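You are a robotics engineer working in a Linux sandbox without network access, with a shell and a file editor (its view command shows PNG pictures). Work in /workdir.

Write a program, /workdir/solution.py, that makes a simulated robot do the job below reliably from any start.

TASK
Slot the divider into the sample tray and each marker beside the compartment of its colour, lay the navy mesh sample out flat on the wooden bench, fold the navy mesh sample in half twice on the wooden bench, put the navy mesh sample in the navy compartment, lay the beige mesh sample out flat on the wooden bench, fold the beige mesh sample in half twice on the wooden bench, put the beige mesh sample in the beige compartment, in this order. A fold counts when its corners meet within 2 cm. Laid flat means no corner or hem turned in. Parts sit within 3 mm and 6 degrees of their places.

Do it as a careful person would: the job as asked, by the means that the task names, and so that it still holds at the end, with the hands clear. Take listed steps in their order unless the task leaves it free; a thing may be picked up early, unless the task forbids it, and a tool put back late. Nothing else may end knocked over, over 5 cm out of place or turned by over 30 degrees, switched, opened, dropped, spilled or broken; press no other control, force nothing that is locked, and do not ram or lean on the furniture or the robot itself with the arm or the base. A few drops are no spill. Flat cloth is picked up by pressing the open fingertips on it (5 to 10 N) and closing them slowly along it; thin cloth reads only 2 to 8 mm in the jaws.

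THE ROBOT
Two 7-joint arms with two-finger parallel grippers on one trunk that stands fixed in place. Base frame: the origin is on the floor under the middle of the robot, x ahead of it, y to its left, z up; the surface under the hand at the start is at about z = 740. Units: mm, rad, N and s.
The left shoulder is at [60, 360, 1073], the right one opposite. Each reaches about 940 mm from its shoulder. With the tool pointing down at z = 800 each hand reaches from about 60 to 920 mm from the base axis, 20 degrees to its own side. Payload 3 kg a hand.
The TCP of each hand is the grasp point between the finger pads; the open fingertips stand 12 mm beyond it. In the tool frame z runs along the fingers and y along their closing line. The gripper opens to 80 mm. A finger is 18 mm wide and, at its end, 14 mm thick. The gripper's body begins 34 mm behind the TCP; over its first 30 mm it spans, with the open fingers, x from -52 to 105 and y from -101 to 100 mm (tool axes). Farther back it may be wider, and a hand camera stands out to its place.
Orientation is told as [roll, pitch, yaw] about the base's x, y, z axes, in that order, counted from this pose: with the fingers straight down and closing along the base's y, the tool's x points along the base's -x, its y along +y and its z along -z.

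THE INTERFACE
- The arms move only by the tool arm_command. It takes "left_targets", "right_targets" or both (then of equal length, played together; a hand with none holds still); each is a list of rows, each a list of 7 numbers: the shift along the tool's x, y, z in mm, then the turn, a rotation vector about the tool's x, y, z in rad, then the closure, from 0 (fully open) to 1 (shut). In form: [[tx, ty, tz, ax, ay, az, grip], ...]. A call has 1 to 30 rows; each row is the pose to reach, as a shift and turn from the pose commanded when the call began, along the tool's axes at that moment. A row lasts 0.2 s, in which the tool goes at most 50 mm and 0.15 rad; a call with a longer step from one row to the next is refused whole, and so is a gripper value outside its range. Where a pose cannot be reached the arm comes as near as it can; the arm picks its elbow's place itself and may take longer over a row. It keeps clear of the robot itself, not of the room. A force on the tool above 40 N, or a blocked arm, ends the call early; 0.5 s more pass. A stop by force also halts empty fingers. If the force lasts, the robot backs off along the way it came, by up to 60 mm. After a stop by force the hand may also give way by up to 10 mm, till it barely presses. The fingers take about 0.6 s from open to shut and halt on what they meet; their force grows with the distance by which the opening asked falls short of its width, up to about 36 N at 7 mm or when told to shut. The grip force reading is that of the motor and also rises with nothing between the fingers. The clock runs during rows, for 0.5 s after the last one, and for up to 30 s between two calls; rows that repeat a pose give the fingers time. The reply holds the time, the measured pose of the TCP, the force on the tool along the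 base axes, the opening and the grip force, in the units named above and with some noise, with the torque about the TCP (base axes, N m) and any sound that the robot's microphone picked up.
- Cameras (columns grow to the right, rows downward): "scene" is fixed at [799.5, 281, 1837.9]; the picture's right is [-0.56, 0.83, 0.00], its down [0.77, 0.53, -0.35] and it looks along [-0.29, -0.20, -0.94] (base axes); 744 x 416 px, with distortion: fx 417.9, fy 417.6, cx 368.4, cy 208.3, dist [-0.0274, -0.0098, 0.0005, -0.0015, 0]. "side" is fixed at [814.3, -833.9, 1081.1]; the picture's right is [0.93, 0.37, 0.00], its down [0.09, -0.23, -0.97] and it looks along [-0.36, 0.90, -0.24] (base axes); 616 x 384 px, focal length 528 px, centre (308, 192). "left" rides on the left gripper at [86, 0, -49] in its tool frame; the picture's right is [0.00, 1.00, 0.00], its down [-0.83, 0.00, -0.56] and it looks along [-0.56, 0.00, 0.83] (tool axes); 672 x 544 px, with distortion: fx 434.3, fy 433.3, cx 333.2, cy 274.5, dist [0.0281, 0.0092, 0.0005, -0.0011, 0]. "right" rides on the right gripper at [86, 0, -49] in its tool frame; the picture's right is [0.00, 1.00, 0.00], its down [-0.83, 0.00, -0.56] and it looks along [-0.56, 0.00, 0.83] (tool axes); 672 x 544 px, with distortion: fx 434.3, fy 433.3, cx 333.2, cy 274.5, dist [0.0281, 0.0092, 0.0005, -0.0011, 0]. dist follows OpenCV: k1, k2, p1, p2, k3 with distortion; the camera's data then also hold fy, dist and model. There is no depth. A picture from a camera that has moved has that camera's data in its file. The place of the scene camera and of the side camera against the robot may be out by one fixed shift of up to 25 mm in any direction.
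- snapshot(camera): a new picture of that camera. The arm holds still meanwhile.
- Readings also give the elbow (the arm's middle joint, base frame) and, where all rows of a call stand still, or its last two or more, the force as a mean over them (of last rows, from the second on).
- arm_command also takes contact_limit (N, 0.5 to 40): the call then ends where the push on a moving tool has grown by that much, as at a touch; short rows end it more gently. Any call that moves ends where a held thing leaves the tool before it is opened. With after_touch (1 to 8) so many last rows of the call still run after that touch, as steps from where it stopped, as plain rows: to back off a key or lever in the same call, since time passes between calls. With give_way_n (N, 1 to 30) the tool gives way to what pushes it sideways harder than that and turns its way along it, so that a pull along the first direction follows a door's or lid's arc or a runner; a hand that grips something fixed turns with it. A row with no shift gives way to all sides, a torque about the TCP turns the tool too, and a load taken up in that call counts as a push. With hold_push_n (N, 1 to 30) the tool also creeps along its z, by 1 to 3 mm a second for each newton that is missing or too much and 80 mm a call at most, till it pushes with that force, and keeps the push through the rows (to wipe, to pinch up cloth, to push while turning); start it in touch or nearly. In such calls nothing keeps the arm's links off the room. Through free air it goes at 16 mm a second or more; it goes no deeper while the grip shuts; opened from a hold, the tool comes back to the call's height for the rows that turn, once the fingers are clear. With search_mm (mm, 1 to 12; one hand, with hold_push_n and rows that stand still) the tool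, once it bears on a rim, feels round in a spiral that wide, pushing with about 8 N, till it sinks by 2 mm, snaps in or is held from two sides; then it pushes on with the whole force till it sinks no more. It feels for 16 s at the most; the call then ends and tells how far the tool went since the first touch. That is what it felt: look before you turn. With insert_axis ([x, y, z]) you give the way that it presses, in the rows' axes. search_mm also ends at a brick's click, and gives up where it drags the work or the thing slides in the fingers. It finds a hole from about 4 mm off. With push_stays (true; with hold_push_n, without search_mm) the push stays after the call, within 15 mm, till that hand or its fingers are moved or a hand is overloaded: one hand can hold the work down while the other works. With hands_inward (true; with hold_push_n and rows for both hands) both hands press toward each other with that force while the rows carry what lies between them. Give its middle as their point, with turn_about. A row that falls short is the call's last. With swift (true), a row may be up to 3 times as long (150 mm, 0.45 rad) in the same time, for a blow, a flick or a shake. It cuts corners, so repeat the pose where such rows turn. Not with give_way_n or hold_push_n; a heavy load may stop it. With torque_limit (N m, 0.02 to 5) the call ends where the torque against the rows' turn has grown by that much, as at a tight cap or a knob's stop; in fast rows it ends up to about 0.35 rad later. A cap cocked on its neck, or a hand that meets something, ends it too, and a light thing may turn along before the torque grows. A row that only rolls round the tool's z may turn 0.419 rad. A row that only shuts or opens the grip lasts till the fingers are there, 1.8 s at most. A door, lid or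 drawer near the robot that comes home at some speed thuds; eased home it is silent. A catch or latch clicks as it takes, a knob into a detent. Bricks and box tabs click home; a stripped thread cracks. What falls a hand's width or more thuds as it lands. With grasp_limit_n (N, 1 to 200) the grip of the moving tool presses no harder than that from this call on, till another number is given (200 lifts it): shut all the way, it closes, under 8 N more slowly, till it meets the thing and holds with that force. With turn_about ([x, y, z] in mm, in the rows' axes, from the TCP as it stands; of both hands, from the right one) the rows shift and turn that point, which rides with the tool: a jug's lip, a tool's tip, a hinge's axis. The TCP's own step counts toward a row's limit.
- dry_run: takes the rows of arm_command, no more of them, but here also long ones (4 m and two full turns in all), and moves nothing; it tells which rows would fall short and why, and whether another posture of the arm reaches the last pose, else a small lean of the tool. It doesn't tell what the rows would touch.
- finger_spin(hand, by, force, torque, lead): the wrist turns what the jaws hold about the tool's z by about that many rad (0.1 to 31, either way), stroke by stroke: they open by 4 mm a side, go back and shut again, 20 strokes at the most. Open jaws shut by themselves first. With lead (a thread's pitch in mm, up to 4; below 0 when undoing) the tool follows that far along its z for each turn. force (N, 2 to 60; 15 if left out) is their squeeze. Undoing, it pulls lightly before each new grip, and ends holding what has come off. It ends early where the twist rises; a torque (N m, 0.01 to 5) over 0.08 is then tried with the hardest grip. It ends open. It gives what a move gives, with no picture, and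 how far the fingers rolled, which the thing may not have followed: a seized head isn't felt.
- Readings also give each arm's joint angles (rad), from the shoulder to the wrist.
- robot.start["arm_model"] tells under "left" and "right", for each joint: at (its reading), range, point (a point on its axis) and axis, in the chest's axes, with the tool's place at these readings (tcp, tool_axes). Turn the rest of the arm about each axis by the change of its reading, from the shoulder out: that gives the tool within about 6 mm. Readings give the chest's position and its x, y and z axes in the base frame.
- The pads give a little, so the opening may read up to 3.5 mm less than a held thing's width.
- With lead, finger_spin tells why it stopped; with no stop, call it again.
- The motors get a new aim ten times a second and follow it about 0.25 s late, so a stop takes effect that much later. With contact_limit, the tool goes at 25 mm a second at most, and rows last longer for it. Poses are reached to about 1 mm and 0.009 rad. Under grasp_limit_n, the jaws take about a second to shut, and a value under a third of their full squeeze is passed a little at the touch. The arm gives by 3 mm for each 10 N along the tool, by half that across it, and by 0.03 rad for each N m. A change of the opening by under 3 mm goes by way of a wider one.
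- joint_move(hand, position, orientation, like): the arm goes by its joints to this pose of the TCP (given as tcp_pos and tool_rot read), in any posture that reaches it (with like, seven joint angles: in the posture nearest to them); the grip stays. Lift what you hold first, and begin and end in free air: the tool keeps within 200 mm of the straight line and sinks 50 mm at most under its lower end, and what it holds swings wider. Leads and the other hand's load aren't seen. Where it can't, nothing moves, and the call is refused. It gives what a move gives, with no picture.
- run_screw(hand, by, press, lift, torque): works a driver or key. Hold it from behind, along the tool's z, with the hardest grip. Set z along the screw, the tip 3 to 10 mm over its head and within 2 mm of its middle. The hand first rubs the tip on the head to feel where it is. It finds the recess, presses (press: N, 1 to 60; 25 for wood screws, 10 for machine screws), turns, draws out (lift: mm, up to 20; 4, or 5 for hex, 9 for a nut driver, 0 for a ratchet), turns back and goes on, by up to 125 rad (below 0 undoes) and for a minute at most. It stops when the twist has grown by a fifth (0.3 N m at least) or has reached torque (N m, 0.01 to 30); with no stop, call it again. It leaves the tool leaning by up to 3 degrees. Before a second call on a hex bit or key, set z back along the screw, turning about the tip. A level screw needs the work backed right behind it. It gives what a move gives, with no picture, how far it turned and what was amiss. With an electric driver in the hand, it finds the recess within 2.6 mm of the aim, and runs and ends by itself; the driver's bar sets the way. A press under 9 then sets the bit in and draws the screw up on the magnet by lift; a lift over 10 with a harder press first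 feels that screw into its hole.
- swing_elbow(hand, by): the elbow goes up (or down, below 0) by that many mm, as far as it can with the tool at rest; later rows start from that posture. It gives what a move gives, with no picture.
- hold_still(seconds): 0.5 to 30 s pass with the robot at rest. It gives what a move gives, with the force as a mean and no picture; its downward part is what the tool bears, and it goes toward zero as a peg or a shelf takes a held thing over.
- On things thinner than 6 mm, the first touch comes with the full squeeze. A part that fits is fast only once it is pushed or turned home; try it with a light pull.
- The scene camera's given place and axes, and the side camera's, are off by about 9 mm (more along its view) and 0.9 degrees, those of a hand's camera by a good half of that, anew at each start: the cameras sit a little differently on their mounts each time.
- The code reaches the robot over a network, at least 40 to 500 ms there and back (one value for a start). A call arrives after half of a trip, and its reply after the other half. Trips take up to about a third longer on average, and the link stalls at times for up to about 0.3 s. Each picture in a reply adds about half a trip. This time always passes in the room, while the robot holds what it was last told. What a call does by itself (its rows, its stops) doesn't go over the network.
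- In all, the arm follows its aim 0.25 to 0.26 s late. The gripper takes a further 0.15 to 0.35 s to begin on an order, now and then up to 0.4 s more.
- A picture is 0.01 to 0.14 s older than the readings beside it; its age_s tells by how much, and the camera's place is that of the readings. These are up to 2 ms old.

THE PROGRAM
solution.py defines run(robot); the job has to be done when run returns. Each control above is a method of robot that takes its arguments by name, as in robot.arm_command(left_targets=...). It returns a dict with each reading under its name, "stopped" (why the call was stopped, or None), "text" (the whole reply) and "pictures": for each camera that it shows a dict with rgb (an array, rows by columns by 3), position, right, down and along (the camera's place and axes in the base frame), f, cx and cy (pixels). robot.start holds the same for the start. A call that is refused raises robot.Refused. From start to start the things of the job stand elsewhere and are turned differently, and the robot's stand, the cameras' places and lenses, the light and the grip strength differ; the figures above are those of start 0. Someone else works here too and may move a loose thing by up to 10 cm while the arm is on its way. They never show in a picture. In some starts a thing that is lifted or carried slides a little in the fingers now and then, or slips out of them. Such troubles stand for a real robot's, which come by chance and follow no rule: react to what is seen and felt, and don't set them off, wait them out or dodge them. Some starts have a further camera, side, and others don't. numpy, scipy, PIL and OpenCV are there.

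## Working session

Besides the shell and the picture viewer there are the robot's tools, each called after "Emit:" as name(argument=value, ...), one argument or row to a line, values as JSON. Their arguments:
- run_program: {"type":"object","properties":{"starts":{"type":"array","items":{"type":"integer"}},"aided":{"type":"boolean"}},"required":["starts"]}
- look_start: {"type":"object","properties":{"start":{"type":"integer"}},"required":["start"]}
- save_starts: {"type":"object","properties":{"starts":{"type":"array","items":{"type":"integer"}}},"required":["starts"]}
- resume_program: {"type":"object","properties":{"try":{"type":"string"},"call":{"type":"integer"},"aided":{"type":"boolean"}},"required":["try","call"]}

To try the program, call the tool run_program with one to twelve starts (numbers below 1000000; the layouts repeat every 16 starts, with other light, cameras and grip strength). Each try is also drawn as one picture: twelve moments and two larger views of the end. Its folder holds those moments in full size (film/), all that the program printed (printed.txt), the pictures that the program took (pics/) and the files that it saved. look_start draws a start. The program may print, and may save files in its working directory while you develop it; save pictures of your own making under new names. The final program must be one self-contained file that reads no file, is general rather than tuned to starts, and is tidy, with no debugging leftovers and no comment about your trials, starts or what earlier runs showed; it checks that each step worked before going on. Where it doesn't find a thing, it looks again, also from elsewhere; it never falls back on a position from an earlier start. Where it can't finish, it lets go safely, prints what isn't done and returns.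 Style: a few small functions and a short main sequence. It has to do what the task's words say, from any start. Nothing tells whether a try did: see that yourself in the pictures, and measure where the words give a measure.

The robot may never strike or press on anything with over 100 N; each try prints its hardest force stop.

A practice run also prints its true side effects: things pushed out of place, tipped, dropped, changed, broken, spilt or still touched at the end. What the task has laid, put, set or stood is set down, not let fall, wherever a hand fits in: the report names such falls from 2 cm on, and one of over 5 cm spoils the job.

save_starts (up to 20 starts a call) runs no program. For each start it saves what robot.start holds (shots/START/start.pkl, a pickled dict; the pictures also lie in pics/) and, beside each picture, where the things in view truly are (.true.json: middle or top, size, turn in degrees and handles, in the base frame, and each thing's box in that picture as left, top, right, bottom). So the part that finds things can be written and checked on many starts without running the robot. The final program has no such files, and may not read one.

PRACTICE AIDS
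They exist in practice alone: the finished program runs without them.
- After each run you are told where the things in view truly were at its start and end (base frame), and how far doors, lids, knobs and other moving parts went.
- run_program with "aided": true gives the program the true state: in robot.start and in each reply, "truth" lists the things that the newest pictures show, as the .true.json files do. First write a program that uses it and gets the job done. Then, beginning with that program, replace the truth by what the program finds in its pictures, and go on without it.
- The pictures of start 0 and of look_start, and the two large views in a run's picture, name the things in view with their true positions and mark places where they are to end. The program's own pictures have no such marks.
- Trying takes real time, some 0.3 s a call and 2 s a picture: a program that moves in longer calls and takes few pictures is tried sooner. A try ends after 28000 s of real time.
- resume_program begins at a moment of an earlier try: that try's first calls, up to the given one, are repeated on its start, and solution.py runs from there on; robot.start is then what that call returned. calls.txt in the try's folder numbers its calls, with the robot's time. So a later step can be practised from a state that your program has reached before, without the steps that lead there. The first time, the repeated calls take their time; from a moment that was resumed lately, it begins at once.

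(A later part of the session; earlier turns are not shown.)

```bash
cd /workdir; cat lib/70_fold.py
```

```text
# ---------------------------------------------------------------- pinching cloth

P = dict(side=32, free=36, aim=-7, try2=[(64, 12, 62, 9), (58, 14, 66, 10), (52, 12, 72, 10)], top=(42, 2.5),
         try4=[(66, 13, 76, 14), (62, 16, 78, 16), (58, 12, 78, 18)], short2=12, bias2=0, free4=32, tol1=17, tol2=17, tol3=19)
SHUT = 1.2
FOLD_ASIDE = 75      # the folding is done this far to the left of where the sample lies flat
PATIENCE = 3000      # after so long, nothing new is begun
READING = {0: (2.2, 30), 1: (2.2, 7.7), 2: (7.7, 15), 4: (14, 30)}     # the jaws' opening with so many layers pinched


class Pinch(NamedTuple):
    point: np.ndarray       # where the open fingers come down
    yaw: float
    gap: float
    slide: np.ndarray       # the hand moves by this while it shuts, so that the inner finger stays put
    edges: np.ndarray = None    # a point on each edge of the corner that it goes by


class OpenEnd(NamedTuple):
    point: np.ndarray       # the outermost place of a fold's open corner
    legs: np.ndarray
    inset: np.ndarray       # how far the top layer's corner is inside it, along each leg
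    offset: np.ndarray      # how far that corner is inside the lowest layer's
    humped: bool

    def meets(self, within):
        return not self.humped and span(self.offset) < within


def corner_pinch(corner, leg, yaw):
    """A pinch that closes along one leg of a corner, with the hand turned near to a yaw."""
    hem, side = corner.legs[leg], corner.legs[1 - leg]
    return Pinch(corner.point + P['side'] * hem + 15 * side, wrap(bearing(hem) - np.pi / 2, np.pi, yaw), 50, 19 * hem,
                 corner.point + 25 * corner.legs)


def all_pinches(sample, missed):
    """Pinches at the corners and at smooth places near the outline, each with its worth; none near a missed one."""
    folded = sample.is_folded()
    pinches = [(100 + corner.clear, corner_pinch(corner, leg, 0)) for corner in sample.corners for leg in np.flatnonzero(corner.smooth)
               if corner.point[2] < BENCH + 8 or not folded]
    spots = grid(sample.middle, 280, 14)
    spots = spots[abs(sample.value(sample.depth, spots) - 41 - 16 * folded) < 19]
    for yaw in np.arange(-3, 3) * np.pi / 6:
        smooth = spots[sample.smooth(spots, np.tile(heading(yaw + np.pi / 2), (len(spots), 1)), 38)]
        pinches += [(np.clip(3 * (BENCH + 25 - spot[2]), 0, 60), Pinch(spot, yaw, 56 - 10 * folded, np.zeros(3)))
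                    for spot in (sample.lifted(smooth) if len(smooth) else ())]
    return [(worth, pinch) for worth, pinch in pinches if sum(span(pinch.point, spot) < 35 for spot in missed) < 1 + (worth > 100)]


def thread_pairs(sample, missed, gap):
    """Pairs of pinches at the ends of long threads, the best first: low, and near a hem unless another lies under it."""
    pairs, wanted = [], 56 if sample.is_folded() else 15
    for worth, ends, inward in sample.threads(max(wanted, 40)):
        slide = np.clip(span(*ends) / 2 - 109, 0, gap / 2 - 6)
        if all(span(end, spot) > 25 for end in ends for spot in missed):
            worth -= 0.5 * abs(sample.value(sample.depth, ends.mean(0)) - wanted) + 3 * ends[:, 2].sum()
            pairs.append((worth, [Pinch(end, bearing(way) - np.pi / 2, gap, slide * way) for end, way in zip(ends, inward)]))
    return [pair for _, pair in sorted(pairs, key=lambda pair: -pair[0])]


def wide_pairs(sample, missed, whim, random):
    """Pairs of pinches far apart, the best first: at corners and in line with the weave; whim varies the choice."""
    choices = all_pinches(sample, missed)
    points = np.reshape([pinch.point for _, pinch in choices], (-1, 3))
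    worths = [worth for worth, _ in choices] + whim * np.sin(points @ heading(random.uniform(0, 7)) / 40 + random.uniform(0, 7))
    ways = (points - points[:, None]).T
    lengths, in_line = np.hypot(*ways[:2]), np.cos(4 * (bearing(ways) - sample.twist_at(points)))
    scores = np.triu(np.minimum(lengths, 340) + worths + worths[:, None] + 25 * (in_line + in_line.T)) * (lengths > 225)
    return [[choices[k][1] for k in divmod(index, len(choices))] for index in np.argsort(-scores, None)[:min(9000, np.count_nonzero(scores))]]


def bulk(yaw, direction):
    """How far a hand stands out from its TCP in a direction."""
    x, y, _ = direction @ tool(yaw)
    return max(101 * abs(y) + 52 * abs(x), 105 * x + 45 * abs(y))


class Folder:
    """Lays out, folds and stows the samples, on the bare part of the bench to the left of the tray."""

    def __init__(self, cell):
        self.cell, self.arms = cell, cell.arms
        self.random = np.random.default_rng(0)
        rim = cell.tray[0] + lattice([-205, 205], [-155, 155], [0]) @ cell.tray[1].T
        self.side = rim[:, 1].max() + 218
        self.front = self.find_front(rim[:, 0].min())
        self.middle = vec(self.front + 207, self.side, BENCH)
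        self.arms.parking["left"][:2] = self.front + 120, self.side + 465
        self.last_seen = {"navy": self.middle + [-30, 305, 0], "beige": self.middle + [260, 345, 0]}
        # An arm cannot fold tighter than 345 mm from its shoulder; nearer than that, the hands lean outward.
        aside = np.clip(self.arms.shoulder("left")[1] - abs(self.side) - 150, 0, 345)
        short = np.sqrt(345 ** 2 - aside ** 2) + self.arms.shoulder("left")[0] - self.front - 72
        self.lean = np.clip(short / 207, 0, 0.35)
        self.grips = {}
        self.failed = []        # the hands whose last pinch missed
        log('zone', self.front, self.side, self.lean)

    def check_clock(self):
        if self.arms.now["time"] > PATIENCE:
            raise Trouble("the samples are taking too long")

    def find_front(self, beyond):
        """The x of the bench's front edge: the first long line on the robot's side of a given x."""
        line, xs = Shape([(vec(0, -300, 0), vec(0, 300, 0), UP, UP)], 8), np.arange(beyond - 15, beyond - 300, -1.0)
        for back in (0, 100, -60):
            view = self.arms.look("right", vec(beyond - back, self.side - 150, BENCH), 500, 0.05)
            if view:
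                scores = line.score([view], *combine(lattice(xs, [self.side - 150], [BENCH]), yawed(np.arange(-3, 4) / 100)))
                scores = scores.reshape(len(xs), -1).max(1)
                if scores.max() > 0.55:
                    first = np.argmax(scores > 0.55)
                    return xs[first + scores[first:first + 6].argmax()]
        raise Trouble("the bench's edge was not found")

    def scan(self, colour, spot, distance, reach, yaw=0.0):
        """What pictures from above a spot show of a sample, or None."""
        hand = "left" if spot[1] > self.side - 60 else "right"
        self.arms.park(OTHER[hand])
        views = self.arms.scan(hand, spot, distance, 0.12, -SIDE[hand] * yaw)
        sample = views and Sample(views, colour, spot, reach, spot[2])
        if sample and sample.area > 2000:
            show(sample, colour)
            return sample
        return None

    def see(self, colour, distance=490, height=3):
        """The whole sample from above; looks where it was last, then all over the bench."""
        spots = sorted(lattice((self.front + 150, self.front + 420), self.side + np.arange(-700, 400, 330), [BENCH]),
                       key=lambda spot: span(spot, self.last_seen[colour]))
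        for spot in [self.last_seen[colour]] + spots:
            for far, yaw in ((distance, 0), (500, 0), (500, 1.3), (600, 0)):
                sample = self.scan(colour, at(spot, BENCH + height), far, 330, yaw)
                if (not sample or sample.area < 18000) and self.unsnag(colour):
                    return self.see(colour)
                if not sample:
                    break
                centred = far > 450 and span(spot, sample.middle) < 40
                spot = self.last_seen[colour] = sample.middle
                if sample.whole or centred:
                    return sample
        raise Trouble(f"the {colour} sample was not found")

    def grip(self, yaw):
        return tool(yaw, self.lean * np.cos(yaw))

    def can_pinch(self, pinches):
        return all(pinch.point[0] - abs(np.sin(pinch.yaw)) * pinch.gap / 2 > self.front + 12
                   and self.arms.reaches(hand, at(pinch.point, z), self.grip(pinch.yaw))
                   for hand, pinch in pinches.items() for z in (BENCH + TIP, BENCH + 180))

    def keeps_arms_apart(self, pinches):
        return self.arms.apart({hand: (at(pinch.point, BENCH + TIP), self.grip(pinch.yaw)) for hand, pinch in pinches.items()}) > 222

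    def holding(self):
        return [hand for hand in HANDS if self.arms.gap[hand] < SHUT + 0.1 and self.arms.width(hand) > READING[0][0]]

    def still_there(self, hand, pinch, colour):
        """Whether a look from just above shows the cloth where it is to be pinched."""
        near = Sample([self.arms.photo(hand)], colour, pinch.point, 130, pinch.point[2])
        if pinch.edges is None or not near.area:
            return near.value(near.mask, grid(pinch.point, 20, 10)).mean() > 0.3
        off = [np.linalg.norm((near.outline - point)[:, :2], axis=1).min() for point in pinch.edges]
        log('still', hand, np.array(off))
        return max(off) < 14

    def pinch(self, pinches, colour, force=6, layers=0):
        """Presses the open fingertips on the cloth and closes them along it.

        Tells whether every hand holds it, and by that many layers if a number is given.
        """
        arms, between = self.arms, np.mean([pinch.point for pinch in pinches.values()], 0)
        self.failed = list(pinches)
        for hand in HANDS:
            if hand not in pinches or any(span(arms.pos(hand), pinches[other].point) < 300 for other in pinches if other != hand):
                arms.park(hand)
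        axes = {hand: tool(pinch.yaw) if layers > 1 else self.grip(pinch.yaw) for hand, pinch in pinches.items()}
        for hand, pinch in pinches.items():
            if not any(arms.travel(hand, at(pinch.point + aside, BENCH + height), axes[hand])
                       for aside, height in (((pinch.point - between) * 0.35 + [30, 0, 0], 220), (vec(30, 0, 0), 220), (0, 180))):
                return False

        def over(height):
            return {hand: at(pinch.point, BENCH + height) - axes[hand][:, 2] * TIP for hand, pinch in pinches.items()}

        arms.glide({hand: [(pos - [20 * (layers > 1), 0, 0], axes[hand], 80)] for hand, pos in over(120).items()})
        if not all(self.still_there(hand, pinch, colour) for hand, pinch in pinches.items()):
            return False
        arms.glide({hand: [(pos, axes[hand], pinches[hand].gap)] for hand, pos in over(33).items()}, step=20)
        arms.glide({hand: [(pos, axes[hand])] for hand, pos in over(5 + 9 * self.lean).items()}, step=5, contact_limit=4)
        arms.glide({hand: [(None,)] for hand in pinches}, rows=4, hold_push_n=force)
        arms.glide({hand: [(arms.pos(hand) + pinch.slide, None, SHUT)] for hand, pinch in pinches.items()}, rows=14, hold_push_n=force)
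        log('pinched', [arms.width(hand) for hand in pinches], [arms.pos(hand).round().tolist() for hand in pinches], force, layers)
        self.failed = [hand for hand in pinches if not READING[layers][0] < arms.width(hand) < READING[layers][1]]
        if not self.failed:
            return True
        self.unpinch({hand: -pinch.slide for hand, pinch in pinches.items()}, max(pinch.gap for pinch in pinches.values()), 3)
        return False

    def release(self, hands, gap=50):
        """Opens the fingers and lifts the hands off."""
        arms = self.arms
        arms.glide({hand: [(None, None, gap)] for hand in hands})
        arms.glide({hand: [(arms.pos(hand) + UP * 30,), (arms.pos(hand) + UP * 170, None, 80)] for hand in hands}, step=25)

    def let_spring(self, outward, floor):
        """Opens the fingers so that the pleats spring out; one that stays standing is taken up and let go again."""
        arms = self.arms
        starts = {hand: arms.pos(hand) + 20 * way for hand, way in outward.items()}
        for _ in range(4):
            arms.glide({hand: [(None, None, 76)] for hand in starts})
            arms.glide({hand: [(pos,), (at(pos, floor + TIP + 15),), (None, None, SHUT)] for hand, pos in starts.items()}, step=25, rows=3)
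            standing = self.holding()
            log('spring', [arms.width(hand) for hand in starts])
            arms.glide({hand: [(at(pos - 4 * outward[hand], floor + TIP + 42),)] for hand, pos in starts.items()}, step=12)
            if not standing:
                break
        self.release(starts, 76)

    def unpinch(self, slides, gap, force):
        """The pinch in reverse: presses the fingertips on the cloth and opens them along it, which draws the pleat out."""
        arms = self.arms
        arms.glide({hand: [(None,)] for hand in slides}, rows=4, hold_push_n=force)
        arms.glide({hand: [(arms.pos(hand) + slide, None, gap)] for hand, slide in slides.items()}, rows=12, hold_push_n=force)
        self.release(slides, gap)

    def unsnag(self, colour):
        """If the sample has caught on an open finger: draws it out on the bench, holds it down with the other hand and pulls free."""
        arms = self.arms
        hand = next((hand for hand in HANDS if arms.pos(hand)[2] > BENCH + 200 and arms.photo(hand).cloth_at_fingers()), None)
        if not hand:
            return False
        self.check_clock()
        log('SNAG', hand)
        other, out, spot = OTHER[hand], vec(0, SIDE[hand], 0), self.middle + [0, 40, 0]
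        arms.park(other)
        arms.travel(hand, spot - out * 170 + UP * 400, tool())
        arms.move(hand, spot + out * 110 + UP * 35, step=25)
        if arms.travel(other, spot - out * 110 + UP * 70, tool()):
            arms.move(other, gap=30)
            arms.touch(other, spot - out * 110, limit=14)
        arms.touch(hand, arms.pos(hand) + out * 40 + UP * 90, limit=self.random.uniform(10, 25))
        self.release([other])
        self.last_seen[colour] = spot
        return True

    def set_down(self):
        """Lays the sample on the bench from wherever the hands hold it, and lets go."""
        arms = self.arms
        for goal in (self.middle + [80, 0, 0], self.middle, None, None):
            hands = self.holding()
            for hand in HANDS:
                if hand not in hands and arms.gap[hand] < 40:
                    arms.move(hand, gap=80)
                    arms.park(hand)
            if not hands:
                return
            between = np.mean([arms.pos(hand) for hand in hands], 0)
            shift = at(between if goal is None else goal, BENCH + 32) - between
            if arms.glide({hand: [(arms.pos(hand) + shift * [0.8, 0.8, 0.5],), (arms.pos(hand) + shift,)] for hand in hands}, step=25) \
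                    and all(arms.pos(hand)[2] < BENCH + 45 for hand in hands):
                break
        self.release(hands)

    # ------------------------------------------------------------ both hands together
< truncated lines 266-324 >
...r any(span(way, other) < 12 for other in close) \
                    or any(span(pinch.point, spot) < 12 for hand, pinch in zip(HANDS, pair) for spot in far[hand]):
                continue
            pair = {hand: pinch._replace(yaw=wrap(pinch.yaw, np.pi, bearing(way) - np.pi / 2 - 0.6 * SIDE[hand]))
                    for hand, pinch in zip(HANDS, pair)}
            room = span(*(pinch.point + pinch.slide for pinch in pair.values()))
            if room > 10 + sum(bulk(pinch.yaw, -SIDE[hand] * unit(way)) for hand, pinch in pair.items()):
                failing = [hand for hand in HANDS if not self.can_pinch({hand: pair[hand]})]
                if failing:
                    far[failing[0]].append(pair[failing[0]].point)
                elif self.keeps_arms_apart(pair):
                    return pair
                else:
                    close.append(way)
        return None

    def drag(self, sample, colour, missed, shake_out):
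        """Draws the sample by one hand onto the bare place: along the bench, or after lifting it till it hangs.

        Returns the place of the pinch if that missed.
        """
        arms, way = self.arms, self.middle - sample.middle
        low = way[1] < 205 and (span(way) > 150 or not shake_out)
        way = unit(way) if span(way) > 150 else heading(self.random.choice([-1, 1]) * np.pi / 2)
        goal = at(self.middle + [0, 25, 0] + way * [100, 170, 0], BENCH + 28)
        for _, pinch in sorted(all_pinches(sample, missed), key=lambda choice: -choice[1].point @ way * low - choice[0])[:60]:
            for hand in sorted(HANDS, key=lambda hand: span(arms.shoulder(hand), pinch.point)):
                if self.can_pinch({hand: pinch}) and arms.reaches(hand, goal, self.grip(pinch.yaw)):
                    log('drag', hand, low, pinch.point, goal)
                    if not self.pinch({hand: pinch}, colour, 3.5 if sample.is_folded() and len(missed) < 2 else 6, int(not low and len(missed) < 2)):
                        return [pinch.point]
                    start = arms.pos(hand)
                    middle = [start + UP * 20, vec(goal[0], start[1], BENCH + 55)] if low else \
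                        [start + UP * 400, at(self.middle - way * [60, 190, 0], BENCH + 440)]
                    if arms.glide({hand: [(pos,) for pos in (*middle, goal)]}, step=30) and arms.pos(hand)[2] < BENCH + 45:
                        self.release([hand])
                    self.set_down()
                    self.last_seen[colour] = self.middle
                    return []
        if not missed:
            raise Trouble(f"the {colour} sample is out of reach")
        return []

    def lay_by_hem(self, width, way):
        """Draws the hanging sample down onto the bare place, outward (1) or toward the robot (-1)."""
        if self.sweep([(way * x, z) for x, z in ((-187, 292), (-130, 272), (-75, 245), (20, 152), (105, 75))], width, step=24):
            self.land(self.middle + [135 * way, 0, 0], vec(0, 1, 0), vec(way, 0, 0), width, BENCH)

    def lay_flat(self, colour):
        """Spreads the sample out; returns the pinches for the hem by which it can be folded.

        By both corners of a long hem it falls flat. By the ends of a long thread it trails such a hem.
        By any two places far apart, or by one corner, it mostly shows such a thread.
        """
        way, missed, spreads = 1, [], 0
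        while True:
            self.check_clock()
            sample = self.see(colour)
            near, _ = self.hem_pinches(sample, [-1], missed)
            if near and sample.is_flat() and span(sample.middle, self.middle) < 120:
                return near
            hem, way = (None, 0) if sample.is_folded() else self.hem_pinches(sample, [-way, way] if way else [-1, 1], missed)
            gap, force, layers = (50, 6, 1) if hem else (*P['top'], 1) if sample.is_folded() else (58, 6, 0) if missed else (50, 4, 1)
            pinches, threads, kind = hem, [] if hem else thread_pairs(sample, missed, gap), 'hem' if hem else 'thread'
            if not hem and spreads < 4 and sample.middle[1] > self.side - 205:
                pinches = self.first_workable(threads)
                off = span(sample.middle, self.middle)
                if not pinches and off < (340 if sample.area < 0.7 * LONG * SHORT else 150) and not sample.is_folded():
                    pinches, force, layers, kind = self.first_workable(wide_pairs(sample, missed, 25 * spreads, self.random)), 6, 0, 'wide'
            log('lay', kind if pinches else 'drag', way, len(threads))
            if not pinches:
                miss = self.drag(sample, colour, missed, spreads > 0 or sample.area < 0.7 * LONG * SHORT)
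                missed, spreads = (missed + miss, spreads) if miss else ([], 0)
            elif self.pinch(pinches, colour, force, layers * (len(missed) < 5)):
                taut = LONG - 2 * P['side'] - 36
                width = self.hang(pinches, (-185 * way, 350), taut) if hem else self.hang(pinches, (-140, 390), 470, 27)
                if hem and width > taut - 22:
                    self.lay_by_hem(width, way)
                elif width and self.sweep([(-170, 380), (-175, 320), (-110, 240), (15, 110), (120, 32)], width - 4, 27):
                    self.release(HANDS)
                self.set_down()
                self.last_seen[colour], missed, spreads = self.middle, [], spreads + (not hem)
            else:
                missed += [pinches[hand].point for hand in self.failed]

    # ------------------------------------------------------------ folding

    def corner_below(self, hand, colour):
        """The corner of the lower half that lies before a hand, or None."""
        spot = at(self.arms.pos(hand) + [-50, 52 * SIDE[hand], 0], BENCH + 3)
        near = Sample([self.arms.photo(hand)], colour, spot, 130)
        corners = [corner for corner in near.corners if span(corner.point, spot) < 55 and corner.legs.sum(0) @ [1, -SIDE[hand], 0] > 1.9]
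        log('below', hand, [(corner.point - spot)[:2].round().tolist() for corner in corners])
        return min(corners, key=lambda corner: corner.point[0]).point if corners else None

    def inspect(self, colour, lower, legs, layers, floor=BENCH):
        """Looks at a fold's open corner; None if there is none.

        Where the top layer hides the lowest, it goes by where that was seen before.
        """
        near = self.scan(colour, at(lower + legs.sum(0) * 20, floor + 3.6 * layers), 230, 110)
        if not near or not grown(near.mask, -25).any():
            return None
        legs = near.squared(lower, legs) if layers > 2 else legs
        level = min(np.percentile(near.height[grown(near.mask, -25)], 20), floor + 3.3 * layers + 1.5)
        top, outer = near.top_corner(lower, legs, level, level - 1.5 if layers == 2 else np.inf), near.outer_corner(lower, legs)
        if outer is None:
            return None
        outer = near.lifted(outer, 5 * legs.sum(0))
        top = outer + 45 * legs.sum(0) if top is None else top - 3 * legs.sum(0)
        beyond, expected = (top - outer) @ legs.T, (top - lower) @ legs.T
        hump = near.value(near.height, outer + lattice(*[np.arange(10, 96 - 10 * layers, 4)] * 2) @ legs).max() - level
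        log('inspect', layers, 's%02d' % NSHOW[0], 'beyond', beyond.round(), 'exp', expected.round(), 'hump', round(hump), 'z', round(top[2] - floor), round(level - floor),
            'turn', round(np.degrees(bearing(legs[0]))))
        return OpenEnd(outer, legs, beyond, np.where(beyond > 3, beyond, np.minimum(beyond, expected)), hump > 15)

    def lower_corners(self, colour, width):
        """Brings the hem back over the lower half till both hands see its corners; returns them, or None."""
        corners = dict.fromkeys(HANDS)
        for place in ((-12, 80), (-34, 70)):
            if self.sweep([place], width, FOLD_ASIDE, step=20):
                corners = {hand: self.corner_below(hand, colour) if corner is None else corner for hand, corner in corners.items()}
                if all(corner is not None for corner in corners.values()):
                    return list(corners.values()) if abs(span(*corners.values()) - LONG) < 15 else None
        return None

    def fold_first(self, colour, hem):
        """Hangs the flat sample by its near hem, lays the lower half out and brings the hem back over it.

        Returns the strip's open corners, the left one first, or None if they do not meet.
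        """
        if not self.pinch(hem, colour):
            return None
        width = self.hang(hem, (-160, 310), 0, FOLD_ASIDE)
        self.last_seen[colour] = self.middle + [20, FOLD_ASIDE, 0]
        if width and self.sweep([(-158, 305), (-105, 278), (-45, 242), (75, 155), (58, 128)], width, FOLD_ASIDE, step=28):
            below = self.lower_corners(colour, width)
            if below:
                along = unit(below[0] - below[1])
                across = np.cross(along, UP)
                self.land(np.mean(below, 0) + across * 13 + along * P['aim'], along, -across, width, BENCH + 3)
                log('fold1', width, span(*below), *below, P['side'], P['free'])
                ends = [self.inspect(colour, corner, np.array([across, -SIDE[hand] * along]), 2) for hand, corner in zip(HANDS, below)]
                return [end.point for end in ends] if all(end and end.meets(P['tol1']) for end in ends) else None
            if self.sweep([(60, 200), (185, 350)], width, step=25) and self.sweep([(185, 345)], width, rows=6):
                self.lay_by_hem(width, -1)
                self.last_seen[colour] = self.middle
        self.set_down()
        return None

    def pinch_end(self, hand, colour, corner, legs, layers, floor=BENCH):
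        """Pinches all layers at the open end of a folded sample; returns the TCP's place along the corner's legs, or None."""
        for across, edge, gap, force in P['try%d' % layers]:
            slide = gap / 2 - 2.2 * layers
            pinch = Pinch(at(corner + [across, edge + gap / 2] @ legs, floor + 3.6 * layers), wrap(bearing(legs[0]), np.pi), gap,
                          legs[1] * slide, corner + 25 * legs)
            if self.pinch({hand: pinch}, colour, force, layers):
                return vec(across, edge + gap / 2 + slide)
            end = self.inspect(colour, corner, legs, layers, floor)
            if not end or span(end.inset) > P['tol%d' % (layers // 2)] or span(end.point, corner) > 25:
                break
            corner = end.point
        return None

    def fold_second(self, colour, left, right):
        """Lays the strip's left half over its right half; returns the open corner and its legs, or None if the corners do not meet."""
        arms, along = self.arms, unit(left - right)
        legs = np.array([np.cross(along, UP), along])
        held = self.pinch_end("left", colour, left, legs * [[1], [-1]], 2)
        if held is None:
            return None
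        start, axes = arms.pos("left"), arms.axes("left")
        end = at(right + (held + [P['bias2'], P['short2']]) @ legs, start[2])
        self.last_seen[colour] = right + [75, 95] @ legs
        way = ((.04, 22), (.25, 76), (.5, 135), (.62, 122), (.76, 85), (.88, 48), (.96, 34), (1, 28))
        way = [(start + (end - start) * share + UP * rise, axes) for share, rise in way]
        if not arms.glide({"left": way}, step=21) or arms.width("left") < 7:
            log('SLIPPED', arms.width("left"))
            if self.holding() and arms.glide({"left": way[-2::-1]}, step=25):
                self.release(["left"], 78)
            self.set_down()
            return None
        self.let_spring({"left": -along}, BENCH + 8)
        end = self.inspect(colour, right, legs, 4)
        if end:
            whole = self.see(colour, 330, 13)
            log('fold2', (end.point - right) @ legs.T, 'sides', whole.sides(end.point, end.legs), 'box', vec(*whole.box()[3:]))
        oblique(self, colour, right)
        return end if end and end.meets(P['tol2']) else None

    def carry_stack(self, colour, corner, legs, floor, goal, home, new_floor):
        """Takes the folded sample by its open end and lays it with its open corner at a goal; tells whether it got there."""
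        arms = self.arms
        held = self.pinch_end("right", colour, corner, legs, 4, floor)
        if held is None:
            return False
        start, axes = arms.pos("right"), tool(bearing(home[0]))
        end = at(goal + (held + [0, 0.5 * (P['free4'] - 26)]) @ home, start[2] + new_floor - floor)
        self.last_seen[colour] = goal + [75, 95] @ home
        way = [(start + legs[1] * along + UP * rise,) for along, rise in ((10, 40), (50, 140), (60, 210))]
        way += [(end + home[1] * along + UP * rise, axes) for along, rise in ((85, 210), (85, 112))]
        if not arms.glide({"right": way}, step=28) or not self.holding():
            self.set_down()
            return False
        keep('hang%02d' % (NOB[0] + 1), arms.photo("right"))
        arms.glide({"right": [(end + home[1] * along + UP * rise, axes) for along, rise in ((45, 70), (8, P['free4'] + 8), (0, P['free4']))]}, step=14)
        self.release(["right"], 80)
        return True

    def stow(self, colour, stack):
        """Lays the folded sample into its compartment; tells whether it lies there, still folded."""
        self.cell.check_tray()
        centre, frame = self.cell.tray
        home = frame.T[:2] * np.sign(frame[0, 0])
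        goal = centre + frame @ COMPARTMENT[colour] - [78, 94] @ home
        for floor in (BENCH, BENCH + 6, BENCH + 6):
            if not self.carry_stack(colour, stack.point, stack.legs, floor, goal, home, BENCH + 6):
                return False
            sample = self.see(colour, 330, 19)
            inside = abs((sample.lifted(sample.outline[::10]) - centre) @ frame - COMPARTMENT[colour])[:, :2].max(0)
            stack = self.inspect(colour, goal, home, 4, BENCH + 6)
            log('stowed', inside, np.percentile(sample.height[sample.mask], [20, 50, 99]) - BENCH, stack and (stack.point - goal) @ home.T,
                'sides', stack and sample.sides(stack.point, stack.legs), 'box', vec(*sample.box()[3:]))
            oblique(self, colour, goal)
            if not stack:
                return False
            if not stack.humped and span(stack.inset) < P['tol3'] and (inside < [100, 120]).all():
                return True
        return False

    def finish(self, colour):
        """Lays a sample flat, folds it twice and stows it; begins anew where a step comes out badly."""
        while True:
            hem = self.lay_flat(colour)
            log('FLAT', colour, time.time() - self.arms.robot.t0)
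            strip = self.fold_first(colour, hem)
            log('STRIP', bool(strip))
            stack = strip and self.fold_second(colour, *strip)
            log('STACK', bool(stack))
            if stack and self.stow(colour, stack):
                log('STOWED', colour, time.time() - self.arms.robot.t0)
                return
```

```bash
cd /workdir; cat lib/00_head.py lib/dev.py lib/80_main.py lib/60_cloth.py
```

```text
"""Fits out the sample tray, then lays out, folds and stows the two mesh samples.

Units are mm, rad and N, all in the robot's base frame.
"""
from functools import cached_property
from typing import NamedTuple

import cv2
import numpy as np
from scipy import ndimage
from scipy.optimize import least_squares
from scipy.spatial.transform import Rotation

HANDS = ("left", "right")
SIDE = {"left": 1, "right": -1}
OTHER = {"left": "right", "right": "left"}
UP = np.array([0.0, 0.0, 1.0])
BENCH = 740.0
TIP = 12.0                              # the fingertips stand this far beyond the TCP
LENS = np.array([86.0, 0.0, -49.0])     # a hand's camera in its tool frame
LENS_PITCH = 0.594                      # the camera looks this far ahead of the fingers


class Trouble(Exception):
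    """A step cannot be done."""


# ---------------------------------------------------------------- geometry

def vec(*values):
    return np.array(values, float)


def at(point, z):
    return vec(point[0], point[1], z)


def heading(angle):
    return np.stack([np.cos(angle), np.sin(angle), np.zeros_like(angle)], -1)


def bearing(direction):
    return np.arctan2(direction[1], direction[0])


def span(a, b=(0, 0)):
    """Distance in the plane of the bench."""
    return np.hypot(a[0] - b[0], a[1] - b[1])


def wrap(angle, period=2 * np.pi, middle=0.0):
    return (angle - middle + period / 2) % period - period / 2 + middle


def spin(rotation_vector):
    return cv2.Rodrigues(np.array(rotation_vector, float))[0]


def turn_of(matrix):
    return Rotation.from_matrix(matrix).as_rotvec()


def yawed(angles):
    return Rotation.from_rotvec(np.multiply.outer(angles, UP)).as_matrix()


def lattice(*ranges):
    return np.stack(np.meshgrid(*ranges, indexing="ij"), -1).reshape(-1, len(ranges))


def grid(centre, reach, step):
    steps = np.arange(-reach, reach + step / 2, step)
    return centre + lattice(steps, steps, [0])


def combine(centres, axes):
    """Every centre with every set of axes."""
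    return np.repeat(centres, len(axes), 0), np.tile(axes, (len(centres), 1, 1))


def tool(yaw=0.0, pitch=0.0, roll=0.0):
    """Axes of a hand; with no pitch and roll its fingers point straight down."""
    return Rotation.from_euler("xyz", [roll, pitch, yaw]).as_matrix() * [-1, 1, -1]


import os, time, pickle
def log(*a):
    with open('log.txt','a') as f: print(*[np.round(x,2).tolist() if isinstance(x,np.ndarray) else round(float(x),3) if isinstance(x,(float,np.floating)) else x for x in a], file=f)
def startno(): return int(os.getcwd().split('start')[-1].split('_')[0])
def runno(): return int(os.path.basename(os.getcwd()).split('_')[0])
TRUTH = {}; LIMIT = 900
class Spy:
    def __init__(s, robot):
        s.r = robot; s.start = robot.start; s.Refused = robot.Refused; s.n = 0; s.note(robot.start); s.t0 = time.time()
    def note(s, rep):
        for t in (rep.get('truth') or []):
            if isinstance(t, dict): TRUTH[t['name']] = t
    def __getattr__(s, name):
        def call(**kw):
            if time.time()-s.t0 > LIMIT: raise SystemExit('dev time limit')
            t = time.time(); rep = getattr(s.r, name)(**kw); s.note(rep); s.n += 1
            if name == 'snapshot':
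                log('  #%d snap %s' % (s.n, kw['camera']))
                if rep.get('truth'): pickle.dump(dict(TRUTH), open('truth_%03d.pkl' % s.n, 'wb'))
            elif 'time' in rep:
                hs = [h for h in HANDS if h+'_targets' in kw or kw.get('hand') == h]
                log('  #%d %s %.0fs t=%.0f' % (s.n, name[:5], time.time()-t, rep['time']), (rep['stopped'] or '')[:160], *['%s %s f%s w%s' % (h[0], rep[h+'_tcp_pos'], rep[h+'_contact_force'], rep[h+'_grip_width']) for h in hs], *([l for l in rep['text'].split('\n') if 'first touch' in l or 'sound' in l or 'hear' in l]))
            return rep
        return call

NM={'divider':'tray divider','navy':'navy marker','beige':'beige marker'}
def truth(n, pose):
    t = TRUTH.get(NM[n])
    return ('err', pose[0]-t['centre'], t['tilt']) if t else ()
def keep(name, v):
    pickle.dump(dict(rgb=v.rgb.astype(np.uint8), place=v.place, frame=v.frame, inner=v.inner, lens=v.lens.copy()), open(name+'.pkl','wb'))

NSHOW=[0]
def show(m, colour):
    t=m.tone; im=np.clip((280*np.exp(t)-12)/(1+np.exp(t)),0,255); im=np.clip((im-im[m.seen].mean())*1.3+140,0,255).astype(np.uint8); im[~m.seen]//=3
    Q=lambda p:(int(round(p[1]-m.origin[1])),int(round(p[0]-m.origin[0])))
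    if m.area:
        for p in m.outline[::3]: im[Q(p)[::-1]]=(255,0,0)
    for c in m.corners:
        for l in c.legs: cv2.line(im,Q(c.point),Q(c.point+l*c.clear),(0,255,0),1)
        cv2.putText(im,str(int(c.clear)),Q(c.point+c.legs.sum(0)*25),0,0.6,(255,255,0),2)
    NSHOW[0]+=1; [keep('s%02d_%d'%(NSHOW[0],k),v) for k,v in enumerate(m.views)]; cv2.imwrite('s%02d.jpg'%NSHOW[0], im[...,::-1])
    if m.area and len(im)>300: b=m.box(); log('see s%02d'%NSHOW[0], colour, int(m.area), m.whole, b[0][:2].round(), round(b[3]), round(b[4]), round(np.degrees(bearing(b[1])),1), [int(c.clear) for c in m.corners], 'FLAT'*bool(m.is_flat()))
NOB=[0]
def oblique(f, colour, c):
    f.arms.park('left'); tray = c[1] < f.side - 250
    v=f.arms.look('right', at(c,750+6*tray)+[8,8,0], 170, 0.6 if tray else 0.85, 0.9); NOB[0]+=1
    if v: keep('ob%02d'%NOB[0], v); log('oblique', NOB[0])
def guarded(fn):
    def run(robot):
        import traceback
        try: fn(Spy(robot))
        except Trouble as e: log('TROUBLE', e)
        except Exception: log('CRASH', traceback.format_exc()); print('CRASH')
    return run
# ---------------------------------------------------------------- the job

def clear_hands(arms):
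    """Sets down whatever a hand still holds, and takes both hands out of the way."""
    for hand in HANDS:
        if arms.gap[hand] < 2 < arms.width(hand):
            arms.touch(hand, at(arms.pos(hand), BENCH + TIP + 8))
        arms.move(hand, gap=min(80, arms.width(hand) + 30))
        arms.park(hand)


def run(robot):
    cell = Cell(robot)
    to_do = [f"slot the {name}" for name in NAME.values()] + [f"lay out, fold and stow the {colour} sample" for colour in COMPARTMENT]
    try:
        cell.survey_tray()
        cell.survey_left()
        for k, name in enumerate(NAME):
            cell.slot(name, list(NAME)[k + 1:])
            to_do.pop(0)
        log('RIGID', time.time() - robot.t0)
        folder = Folder(cell)
        to_do.append("check that the parts are still in their slots")
        for colour in COMPARTMENT:
            folder.finish(colour)
            to_do.pop(0)
        cell.check_parts()
        print("Done.")
    except (Trouble, robot.Refused) as why:
        print(f"Stopped: {why}. Not done: {'; '.join(to_do)}.")
    clear_hands(cell.arms)
# ---------------------------------------------------------------- seeing the samples

LONG, SHORT = 378.0, 291.0      # a sample's hems
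PITCH = 5.6                     # from thread to thread of its weave


def grown(mask, by):
    """A mask widened by so many pixels, or narrowed if that is below 0."""
    disc = cv2.getStructuringElement(cv2.MORPH_ELLIPSE, (2 * abs(by) + 1,) * 2)
    return (cv2.dilate if by > 0 else cv2.erode)(mask.astype(np.uint8), disc) > 0


def largest(mask):
    labels, _ = ndimage.label(mask)
    return mask & (labels == np.bincount(labels[mask], minlength=1).argmax())


def unit(direction):
    return heading(bearing(direction))


class Corner(NamedTuple):
    point: np.ndarray
    legs: np.ndarray        # along its two edges; the second is a quarter turn to the left of the first
    clear: float            # how far from the corner the cloth is smooth and its edges straight
    run: int                # its place along the outline, which runs anticlockwise
    smooth: np.ndarray      # for each leg, whether a pinch along it would find smooth cloth


class Sample:
    """A mesh sample as one picture shows it, redrawn from straight above at a pixel for each millimetre."""

    def __init__(self, views, colour, centre, reach=330, z=BENCH + 3):
        self.views, view = views, views[0]
        self.origin, steps = vec(centre[0] - reach, centre[1] - reach, z), np.arange(2 * reach)
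        pixels = view.pixels(self.origin + lattice(steps, steps, [0])).reshape(2 * reach, -1, 2).astype(np.float32)
        self.seen = view.shows(pixels)
        rgb = blur(view.rgb, 0.4 * view.inner[0, 0] / np.linalg.norm(view.place - at(centre, z)))
        rgb = np.clip(cv2.remap(rgb, pixels, None, cv2.INTER_CUBIC, borderMode=cv2.BORDER_REPLICATE), 0, 255)
        self.tone = np.log((rgb + 12) / (280 - rgb))
        self.weave, self.twist, bare = self.find_weave()
        blueness = blur(np.log((rgb[..., 2] + 12) / (rgb[..., 0] + 12)), 2)
        blue = blueness - np.median(blueness[bare] if bare.any() else blueness) > 0.4
        self.mask = self.find_mask(grown(blue, -2) if colour == "navy" else ~grown(blue, 6), bare | (blue != (colour == "navy")))
        self.area = self.mask.sum()
        if self.area:
            ring = max(cv2.findContours(self.mask.astype(np.uint8), cv2.RETR_EXTERNAL, cv2.CHAIN_APPROX_NONE)[0], key=len)[:, 0]
            run = np.r_[0, np.cumsum(np.linalg.norm(np.diff(ring, axis=0), axis=1))]
            self.outline = self.origin + np.stack([np.interp(np.arange(run[-1]), run, k) for k in (ring[:, 1], ring[:, 0], 0 * run)], 1)
            self.middle = self.origin + [*ndimage.center_of_mass(self.mask), 0]
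            self.cut = self.value(ndimage.binary_erosion(self.seen, iterations=12), self.outline) < 0.5
            self.whole = not self.cut.any()
        self.corners = self.find_corners() if self.area > 2000 else []

    def value(self, image, points):
        return sample(image.astype(np.float32), (points - self.origin)[..., 1::-1])

    def box(self):
        """The least rectangle round the outline: its middle, its axes and its sides, the longer first."""
        middle, sides, degrees = cv2.minAreaRect(self.outline[:, :2].astype(np.float32))
        angle = wrap(np.radians(degrees) + (sides[0] < sides[1]) * np.pi / 2, np.pi, np.pi / 2)
        return at(middle, BENCH), heading(angle), heading(angle - np.pi / 2), max(sides), min(sides)

    def is_flat(self):
        """Whether it shows four corners, its hems at full length between them, its full area and no hump."""
        corners = np.array([corner.point for corner in self.corners])
        if len(corners) != 4:
            return False
        hems = np.sort(np.linalg.norm(corners - np.roll(corners, 1, 0), axis=1))
        humps = grown(self.height > np.median(self.height[self.mask]) + 11, -5)
        return np.abs(hems - [SHORT, SHORT, LONG, LONG]).max() < 16 and self.area > 0.97 * LONG * SHORT and not humps.any()

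    def is_folded(self):
        """Whether it is a rectangle of half its area or less."""
        *_, length, width = self.box()
        return 0.8 * length * width < self.area < 0.6 * LONG * SHORT

    def twist_at(self, points):
        """The direction of the weave at these points, up to a quarter turn."""
        return np.arctan2(*(self.value(part(4 * self.twist), points) for part in (np.sin, np.cos))) / 4

    def squared(self, point, legs):
        """The legs of a corner, turned to run with the weave there."""
        turns = self.twist_at(point + lattice(*[np.arange(25, 70, 5)] * 2) @ legs) - bearing(legs[0])
        return legs @ yawed(np.median(wrap(turns, np.pi / 2))).T

    def outer_corner(self, point, legs):
        """The corner near a point that all layers together make, or None."""
        rim = (self.outline[~self.cut] - point) @ legs.T
        rim = rim[(abs(rim) < 45).all(1)]
        return at(point + np.percentile(rim, 8, axis=0) @ legs, self.origin[2]) if len(rim) > 40 else None

    def sides(self, point, legs):
        """How far the outline reaches from a corner, along each of its legs."""
        rim = (self.outline - point) @ legs.T
        return vec(*(rim[abs(rim[:, 1 - k] - 35) < 20, k].max(initial=0) for k in (0, 1)))

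    def lifted(self, points, inward=0):
        """The true places of points of the drawing, going by the heights there or a step inward."""
        eye, z = self.views[0].camera()[0], self.value(self.height, points + inward)[..., None]
        return eye + (points - eye) * (z - eye[2]) / (self.origin[2] - eye[2])

    def top_corner(self, point, legs, level, below):
        """The top layer's corner near a point: the innermost square step in the heights up to its level, from less than below."""
        insets = np.arange(-25, 50)
        points, score = at(point, self.origin[2]) + lattice(insets, insets) @ legs, 3
        for leg, inward in (legs, legs[::-1]):
            lines = points[:, None, None] + np.arange(5, 36, 5)[:, None] * (leg + np.linspace(-0.24, 0.24, 7)[:, None, None] * inward)
            far, outer, inner, deep = (self.value(self.height, lines + inward * step) for step in (-9, -3, 3, 9))
            slope = np.clip(deep - inner, 0, None) * 0.6 + np.clip(outer - far, 0, 1.5) * 0.4
            steps = np.clip(inner - outer - slope, -1, 3) * (outer < below) * (inner + deep > 2 * level - 4.5)
            score = np.minimum(score, steps.mean(2).max(1))
        labels, count = ndimage.label(score.reshape(len(insets), -1) > 1.4)
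        corners = [points[labels.ravel() == label + 1] for label in range(count)]
        corners = [near[near @ legs.sum(0) > (near @ legs.sum(0)).max() - 6].mean(0) for near in corners if len(near) > 4]
        corner = max(corners, key=lambda corner: corner @ legs.sum(0), default=None)
        return None if corner is None else self.lifted(corner, 6 * legs.sum(0))

    def is_hem(self, start, length):
        """Whether a stretch of the outline runs with the weave and lies low, as a hem does and a fold does not."""
        runs = start + np.arange(20, length - 20, 5)
        ahead, behind = (self.outline[(runs + step) % len(self.outline)] for step in (10, -10))
        inside, angles = (ahead + behind) / 2 + np.cross(UP, ahead - behind) * 0.7, np.arctan2(*(ahead - behind).T[1::-1])
        along = abs(wrap(self.twist_at(inside) - angles, np.pi / 2)) < 0.2
        return along.mean() > 0.75 and np.percentile(self.value(self.height, inside), 35) < BENCH + 13

    def long_hems(self):
        """Pairs of corners with a long hem between them; seen from that hem, the left one comes first."""
        pairs = [(a, b, (b.run - a.run) % len(self.outline)) for a, b in zip(self.corners, self.corners[1:] + self.corners[:1])]
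        return [(a, b) for a, b, length in pairs if -55 < length - LONG < 45 and a.smooth[0] and b.smooth[1] and self.is_hem(a.run, length)]

    def smooth(self, points, directions, reach):
        """Which of these lines, given by their middles, run over one layer of smooth cloth."""
        lines = points[:, None] + directions[:, None] * np.linspace(-reach, reach, 13)[:, None]
        twist = np.hypot(*(self.value(part(4 * self.twist), lines).mean(1) for part in (np.cos, np.sin)))
        return (self.value(self.weave * self.mask, lines).min(1) > 2) & (twist > 0.8)

    def threads(self, inset):
        """Long threads that show from end to end: their worth, a smooth place up to inset from each end, and the way inward."""
        field = np.dstack([np.cos(4 * self.twist), np.sin(4 * self.twist), self.weave * self.mask])

        def follow(points, angles):
            cos, sin, weave = np.moveaxis(self.value(field, points), -1, 0)
            return wrap(np.arctan2(sin, cos) / 4, np.pi / 2, angles), weave > 1.6

        seeds = grid(self.middle, 270, 6)
        places = [np.tile(seeds[follow(seeds, 0)[1]], (4, 1))]
        angles, showing = [np.repeat(np.arange(4) * np.pi / 2, len(places[0]) // 4)], []
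        for step in range(96 if len(places[0]) else 0):
            angle, woven = follow(places[-1], angles[-1])
            angles.append(angle)
            places.append(places[-1] + 4 * heading(angle))
            showing.append(woven & (abs(angle - angles[max(1, step - 3)]) < 0.15))
        places, angles, threads = np.array(places), np.array(angles[1:]), []
        steps = np.cumprod(showing, 0).sum(0)
        for k in np.flatnonzero(steps > 76):
            spare = np.clip((steps[k] - 65) // 2, 8, inset // 4)
            ends, turned = places[[spare, steps[k] - spare], k], angles[[spare, steps[k] - spare], k]
            inward = heading(turned + [0, np.pi])
            beside = np.array([ends + inward * ahead + np.cross(inward, UP) * aside for ahead in (0, 24) for aside in (-11, 11)])
            there, woven = follow(beside, turned)
            if woven.all() and abs(there - turned).max() < 0.11:
                threads.append((4 * steps[k] - 150 * np.ptp(angles[:steps[k], k]), self.lifted(ends), inward))
        return threads

    @cached_property
    def depth(self):
        """How far each pixel lies inside the outline."""
        return ndimage.distance_transform_edt(self.mask)

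    def sweep_heights(self, levels):
        """How badly the second and the third picture agree with the first at each pixel, were the cloth at each of these heights."""
        eye, costs = self.views[0].camera()[0], []
        for z in levels:
            scale = (z - eye[2]) / (self.origin[2] - eye[2])
            plane = np.c_[[0, scale, 0], [scale, 0, 0], eye + (self.origin - eye) * scale]
            first, *others = (cv2.warpPerspective(view.detail, view.camera()[1] @ (plane - np.outer(view.camera()[0], UP)), self.mask.shape,
                                                  flags=cv2.WARP_INVERSE_MAP | cv2.INTER_CUBIC) for view in self.views)
            costs.append([blur((other - first) ** 2, 2) for other in others])
        return np.swapaxes(costs, 0, 1)

    @cached_property
    def height(self):
        """The z of the cloth at each pixel: roughly by the nearer picture, which cannot mistake a thread for the next, then by both."""
        levels = np.arange(BENCH - 8, BENCH + 76, 2)
        near, costs = self.sweep_heights(levels)
        costs += near
        rough = levels[np.argmin([blur(cost, 2) + 0.02 * z for z, cost in zip(levels.tolist(), costs + 3 * near)], 0)]
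        best = np.argmin([cost + 9 * (abs(rough - z) > 8).astype(np.float32) for z, cost in zip(levels, costs)], 0).clip(1, len(levels) - 2)
        below, here, above = (np.take_along_axis(costs, best[None] + k, 0)[0] for k in (-1, 0, 1))
        height = levels[best] + np.clip((below - above) / (below - 2 * here + above + 1e-6), -2, 2)
        return np.where(self.mask, cv2.medianBlur(height.astype(np.float32), 5), BENCH)

    def find_weave(self):
        """How clearly threads cross at each pixel, their direction up to a quarter turn, and where all is smooth."""
        grey = self.tone.mean(2)
        grey -= blur(grey, 2.5)
        x, y = np.indices(grey.shape, np.float32) * np.float32(2 * np.pi / PITCH)
        angles, waves = np.arange(12, dtype=np.float32) * np.float32(np.pi / 12), []
        for angle in angles:
            phase = x * np.cos(angle) + y * np.sin(angle)
            waves.append(np.hypot(blur(grey * np.cos(phase), 4), blur(grey * np.sin(phase), 4)))
        waves = np.array(waves)
        crossed, floor = np.minimum(waves[:6], waves[6:]), np.sort(waves, 0)[3]
        noise = np.percentile(floor[self.seen], 30)
        twist = np.angle(np.tensordot(np.exp(4j * angles[:6]), crossed ** 2, 1)) / 4
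        return blur(crossed.max(0), 2) / (blur(floor, 3) + 1.3 * noise) * self.seen, twist, self.seen & (waves.max(0) < 5 * noise)

    def find_mask(self, coloured, other):
        """The largest woven patch of the right colour, out to the sharpest edge round it."""
        woven = grown(grown(coloured & (self.weave > 3), -4), 4)
        patch = largest(ndimage.binary_fill_holes(grown(woven, 14)))
        inside = grown(patch, -14) & coloured
        outside = ~grown(patch, 10) | (other & ~grown(inside, 4)) | ~self.seen
        smooth = blur(self.tone, 1.6)
        slope = np.hypot(*(np.linalg.norm(np.gradient(smooth, axis=k), axis=2) for k in (0, 1)))
        cost = (np.sqrt(slope / slope.max()) * 60000).astype(np.uint16)
        return largest(flood(cost, grown(inside, -4), outside))

    def find_corners(self):
        """The square corners of the outline whose edges run with the weave."""
        ring, corners = self.outline, []
        ahead, behind = np.roll(ring, -25, 0) - ring, np.roll(ring, 25, 0) - ring
        bend = np.linalg.norm(ahead + behind, axis=1) * self.value(self.mask, ring + (ahead + behind) / 4)
        for i in np.flatnonzero((bend > 22) & ~self.cut & (bend == ndimage.maximum_filter1d(bend, 50, mode="wrap"))):
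            sides = [ring[(i + way * np.arange(6, 120)) % len(ring)] for way in (1, -1)]
            legs = np.array([unit(side[25:40].mean(0) - side[:15].mean(0)) for side in sides])
            normals = np.cross(UP, legs)[:, :2]
            if abs(legs[0] @ legs[1]) > 0.3:
                continue
            point = at(np.linalg.solve(normals, [normal @ side[:30, :2].mean(0) for normal, side in zip(normals, sides)]), ring[0, 2])
            legs = np.array([heading(bearing(legs.sum(0)) + turn) for turn in (-np.pi / 4, np.pi / 4)])
            twist = self.twist[tuple((point + legs.sum(0) * 20 - self.origin)[:2].astype(int).clip(0, len(self.twist) - 1))]
            straight = [np.argmax(np.r_[abs(np.cross(leg, side - point)[:, 2]) > 3 + np.arange(114) / 8, True]) + 6
                        for leg, side in zip(legs, sides)]
            steps = lattice(*[np.arange(14, 120, 4)] * 2)
            rough = self.value(self.weave, point + steps @ legs) < 2
            clear = min(*straight, steps[rough].sum(1).min(initial=120))
            if abs(wrap(twist - bearing(legs[0]), np.pi / 2)) < 0.2 and clear > 40:
                smooth = self.smooth(point + [[40, 22], [22, 40]] @ legs, legs, 24)
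                corners.append(Corner(self.lifted(point, 10 * legs.sum(0)) if self.views[1:] else point, legs, clear, i, smooth))
        return corners


def flood(cost, inside, outside):
    """Where the flood from inside arrives first, when both floods rise through the costs."""
    for level in np.percentile(cost[~inside & ~outside], np.linspace(4, 100, 25)) if inside.any() else ():
        low = (cost <= level)
        for _ in range(6):
            inside = inside | (grown(inside, 1) & low & ~outside)
            outside = outside | (grown(outside, 1) & low & ~inside)
    return inside
```

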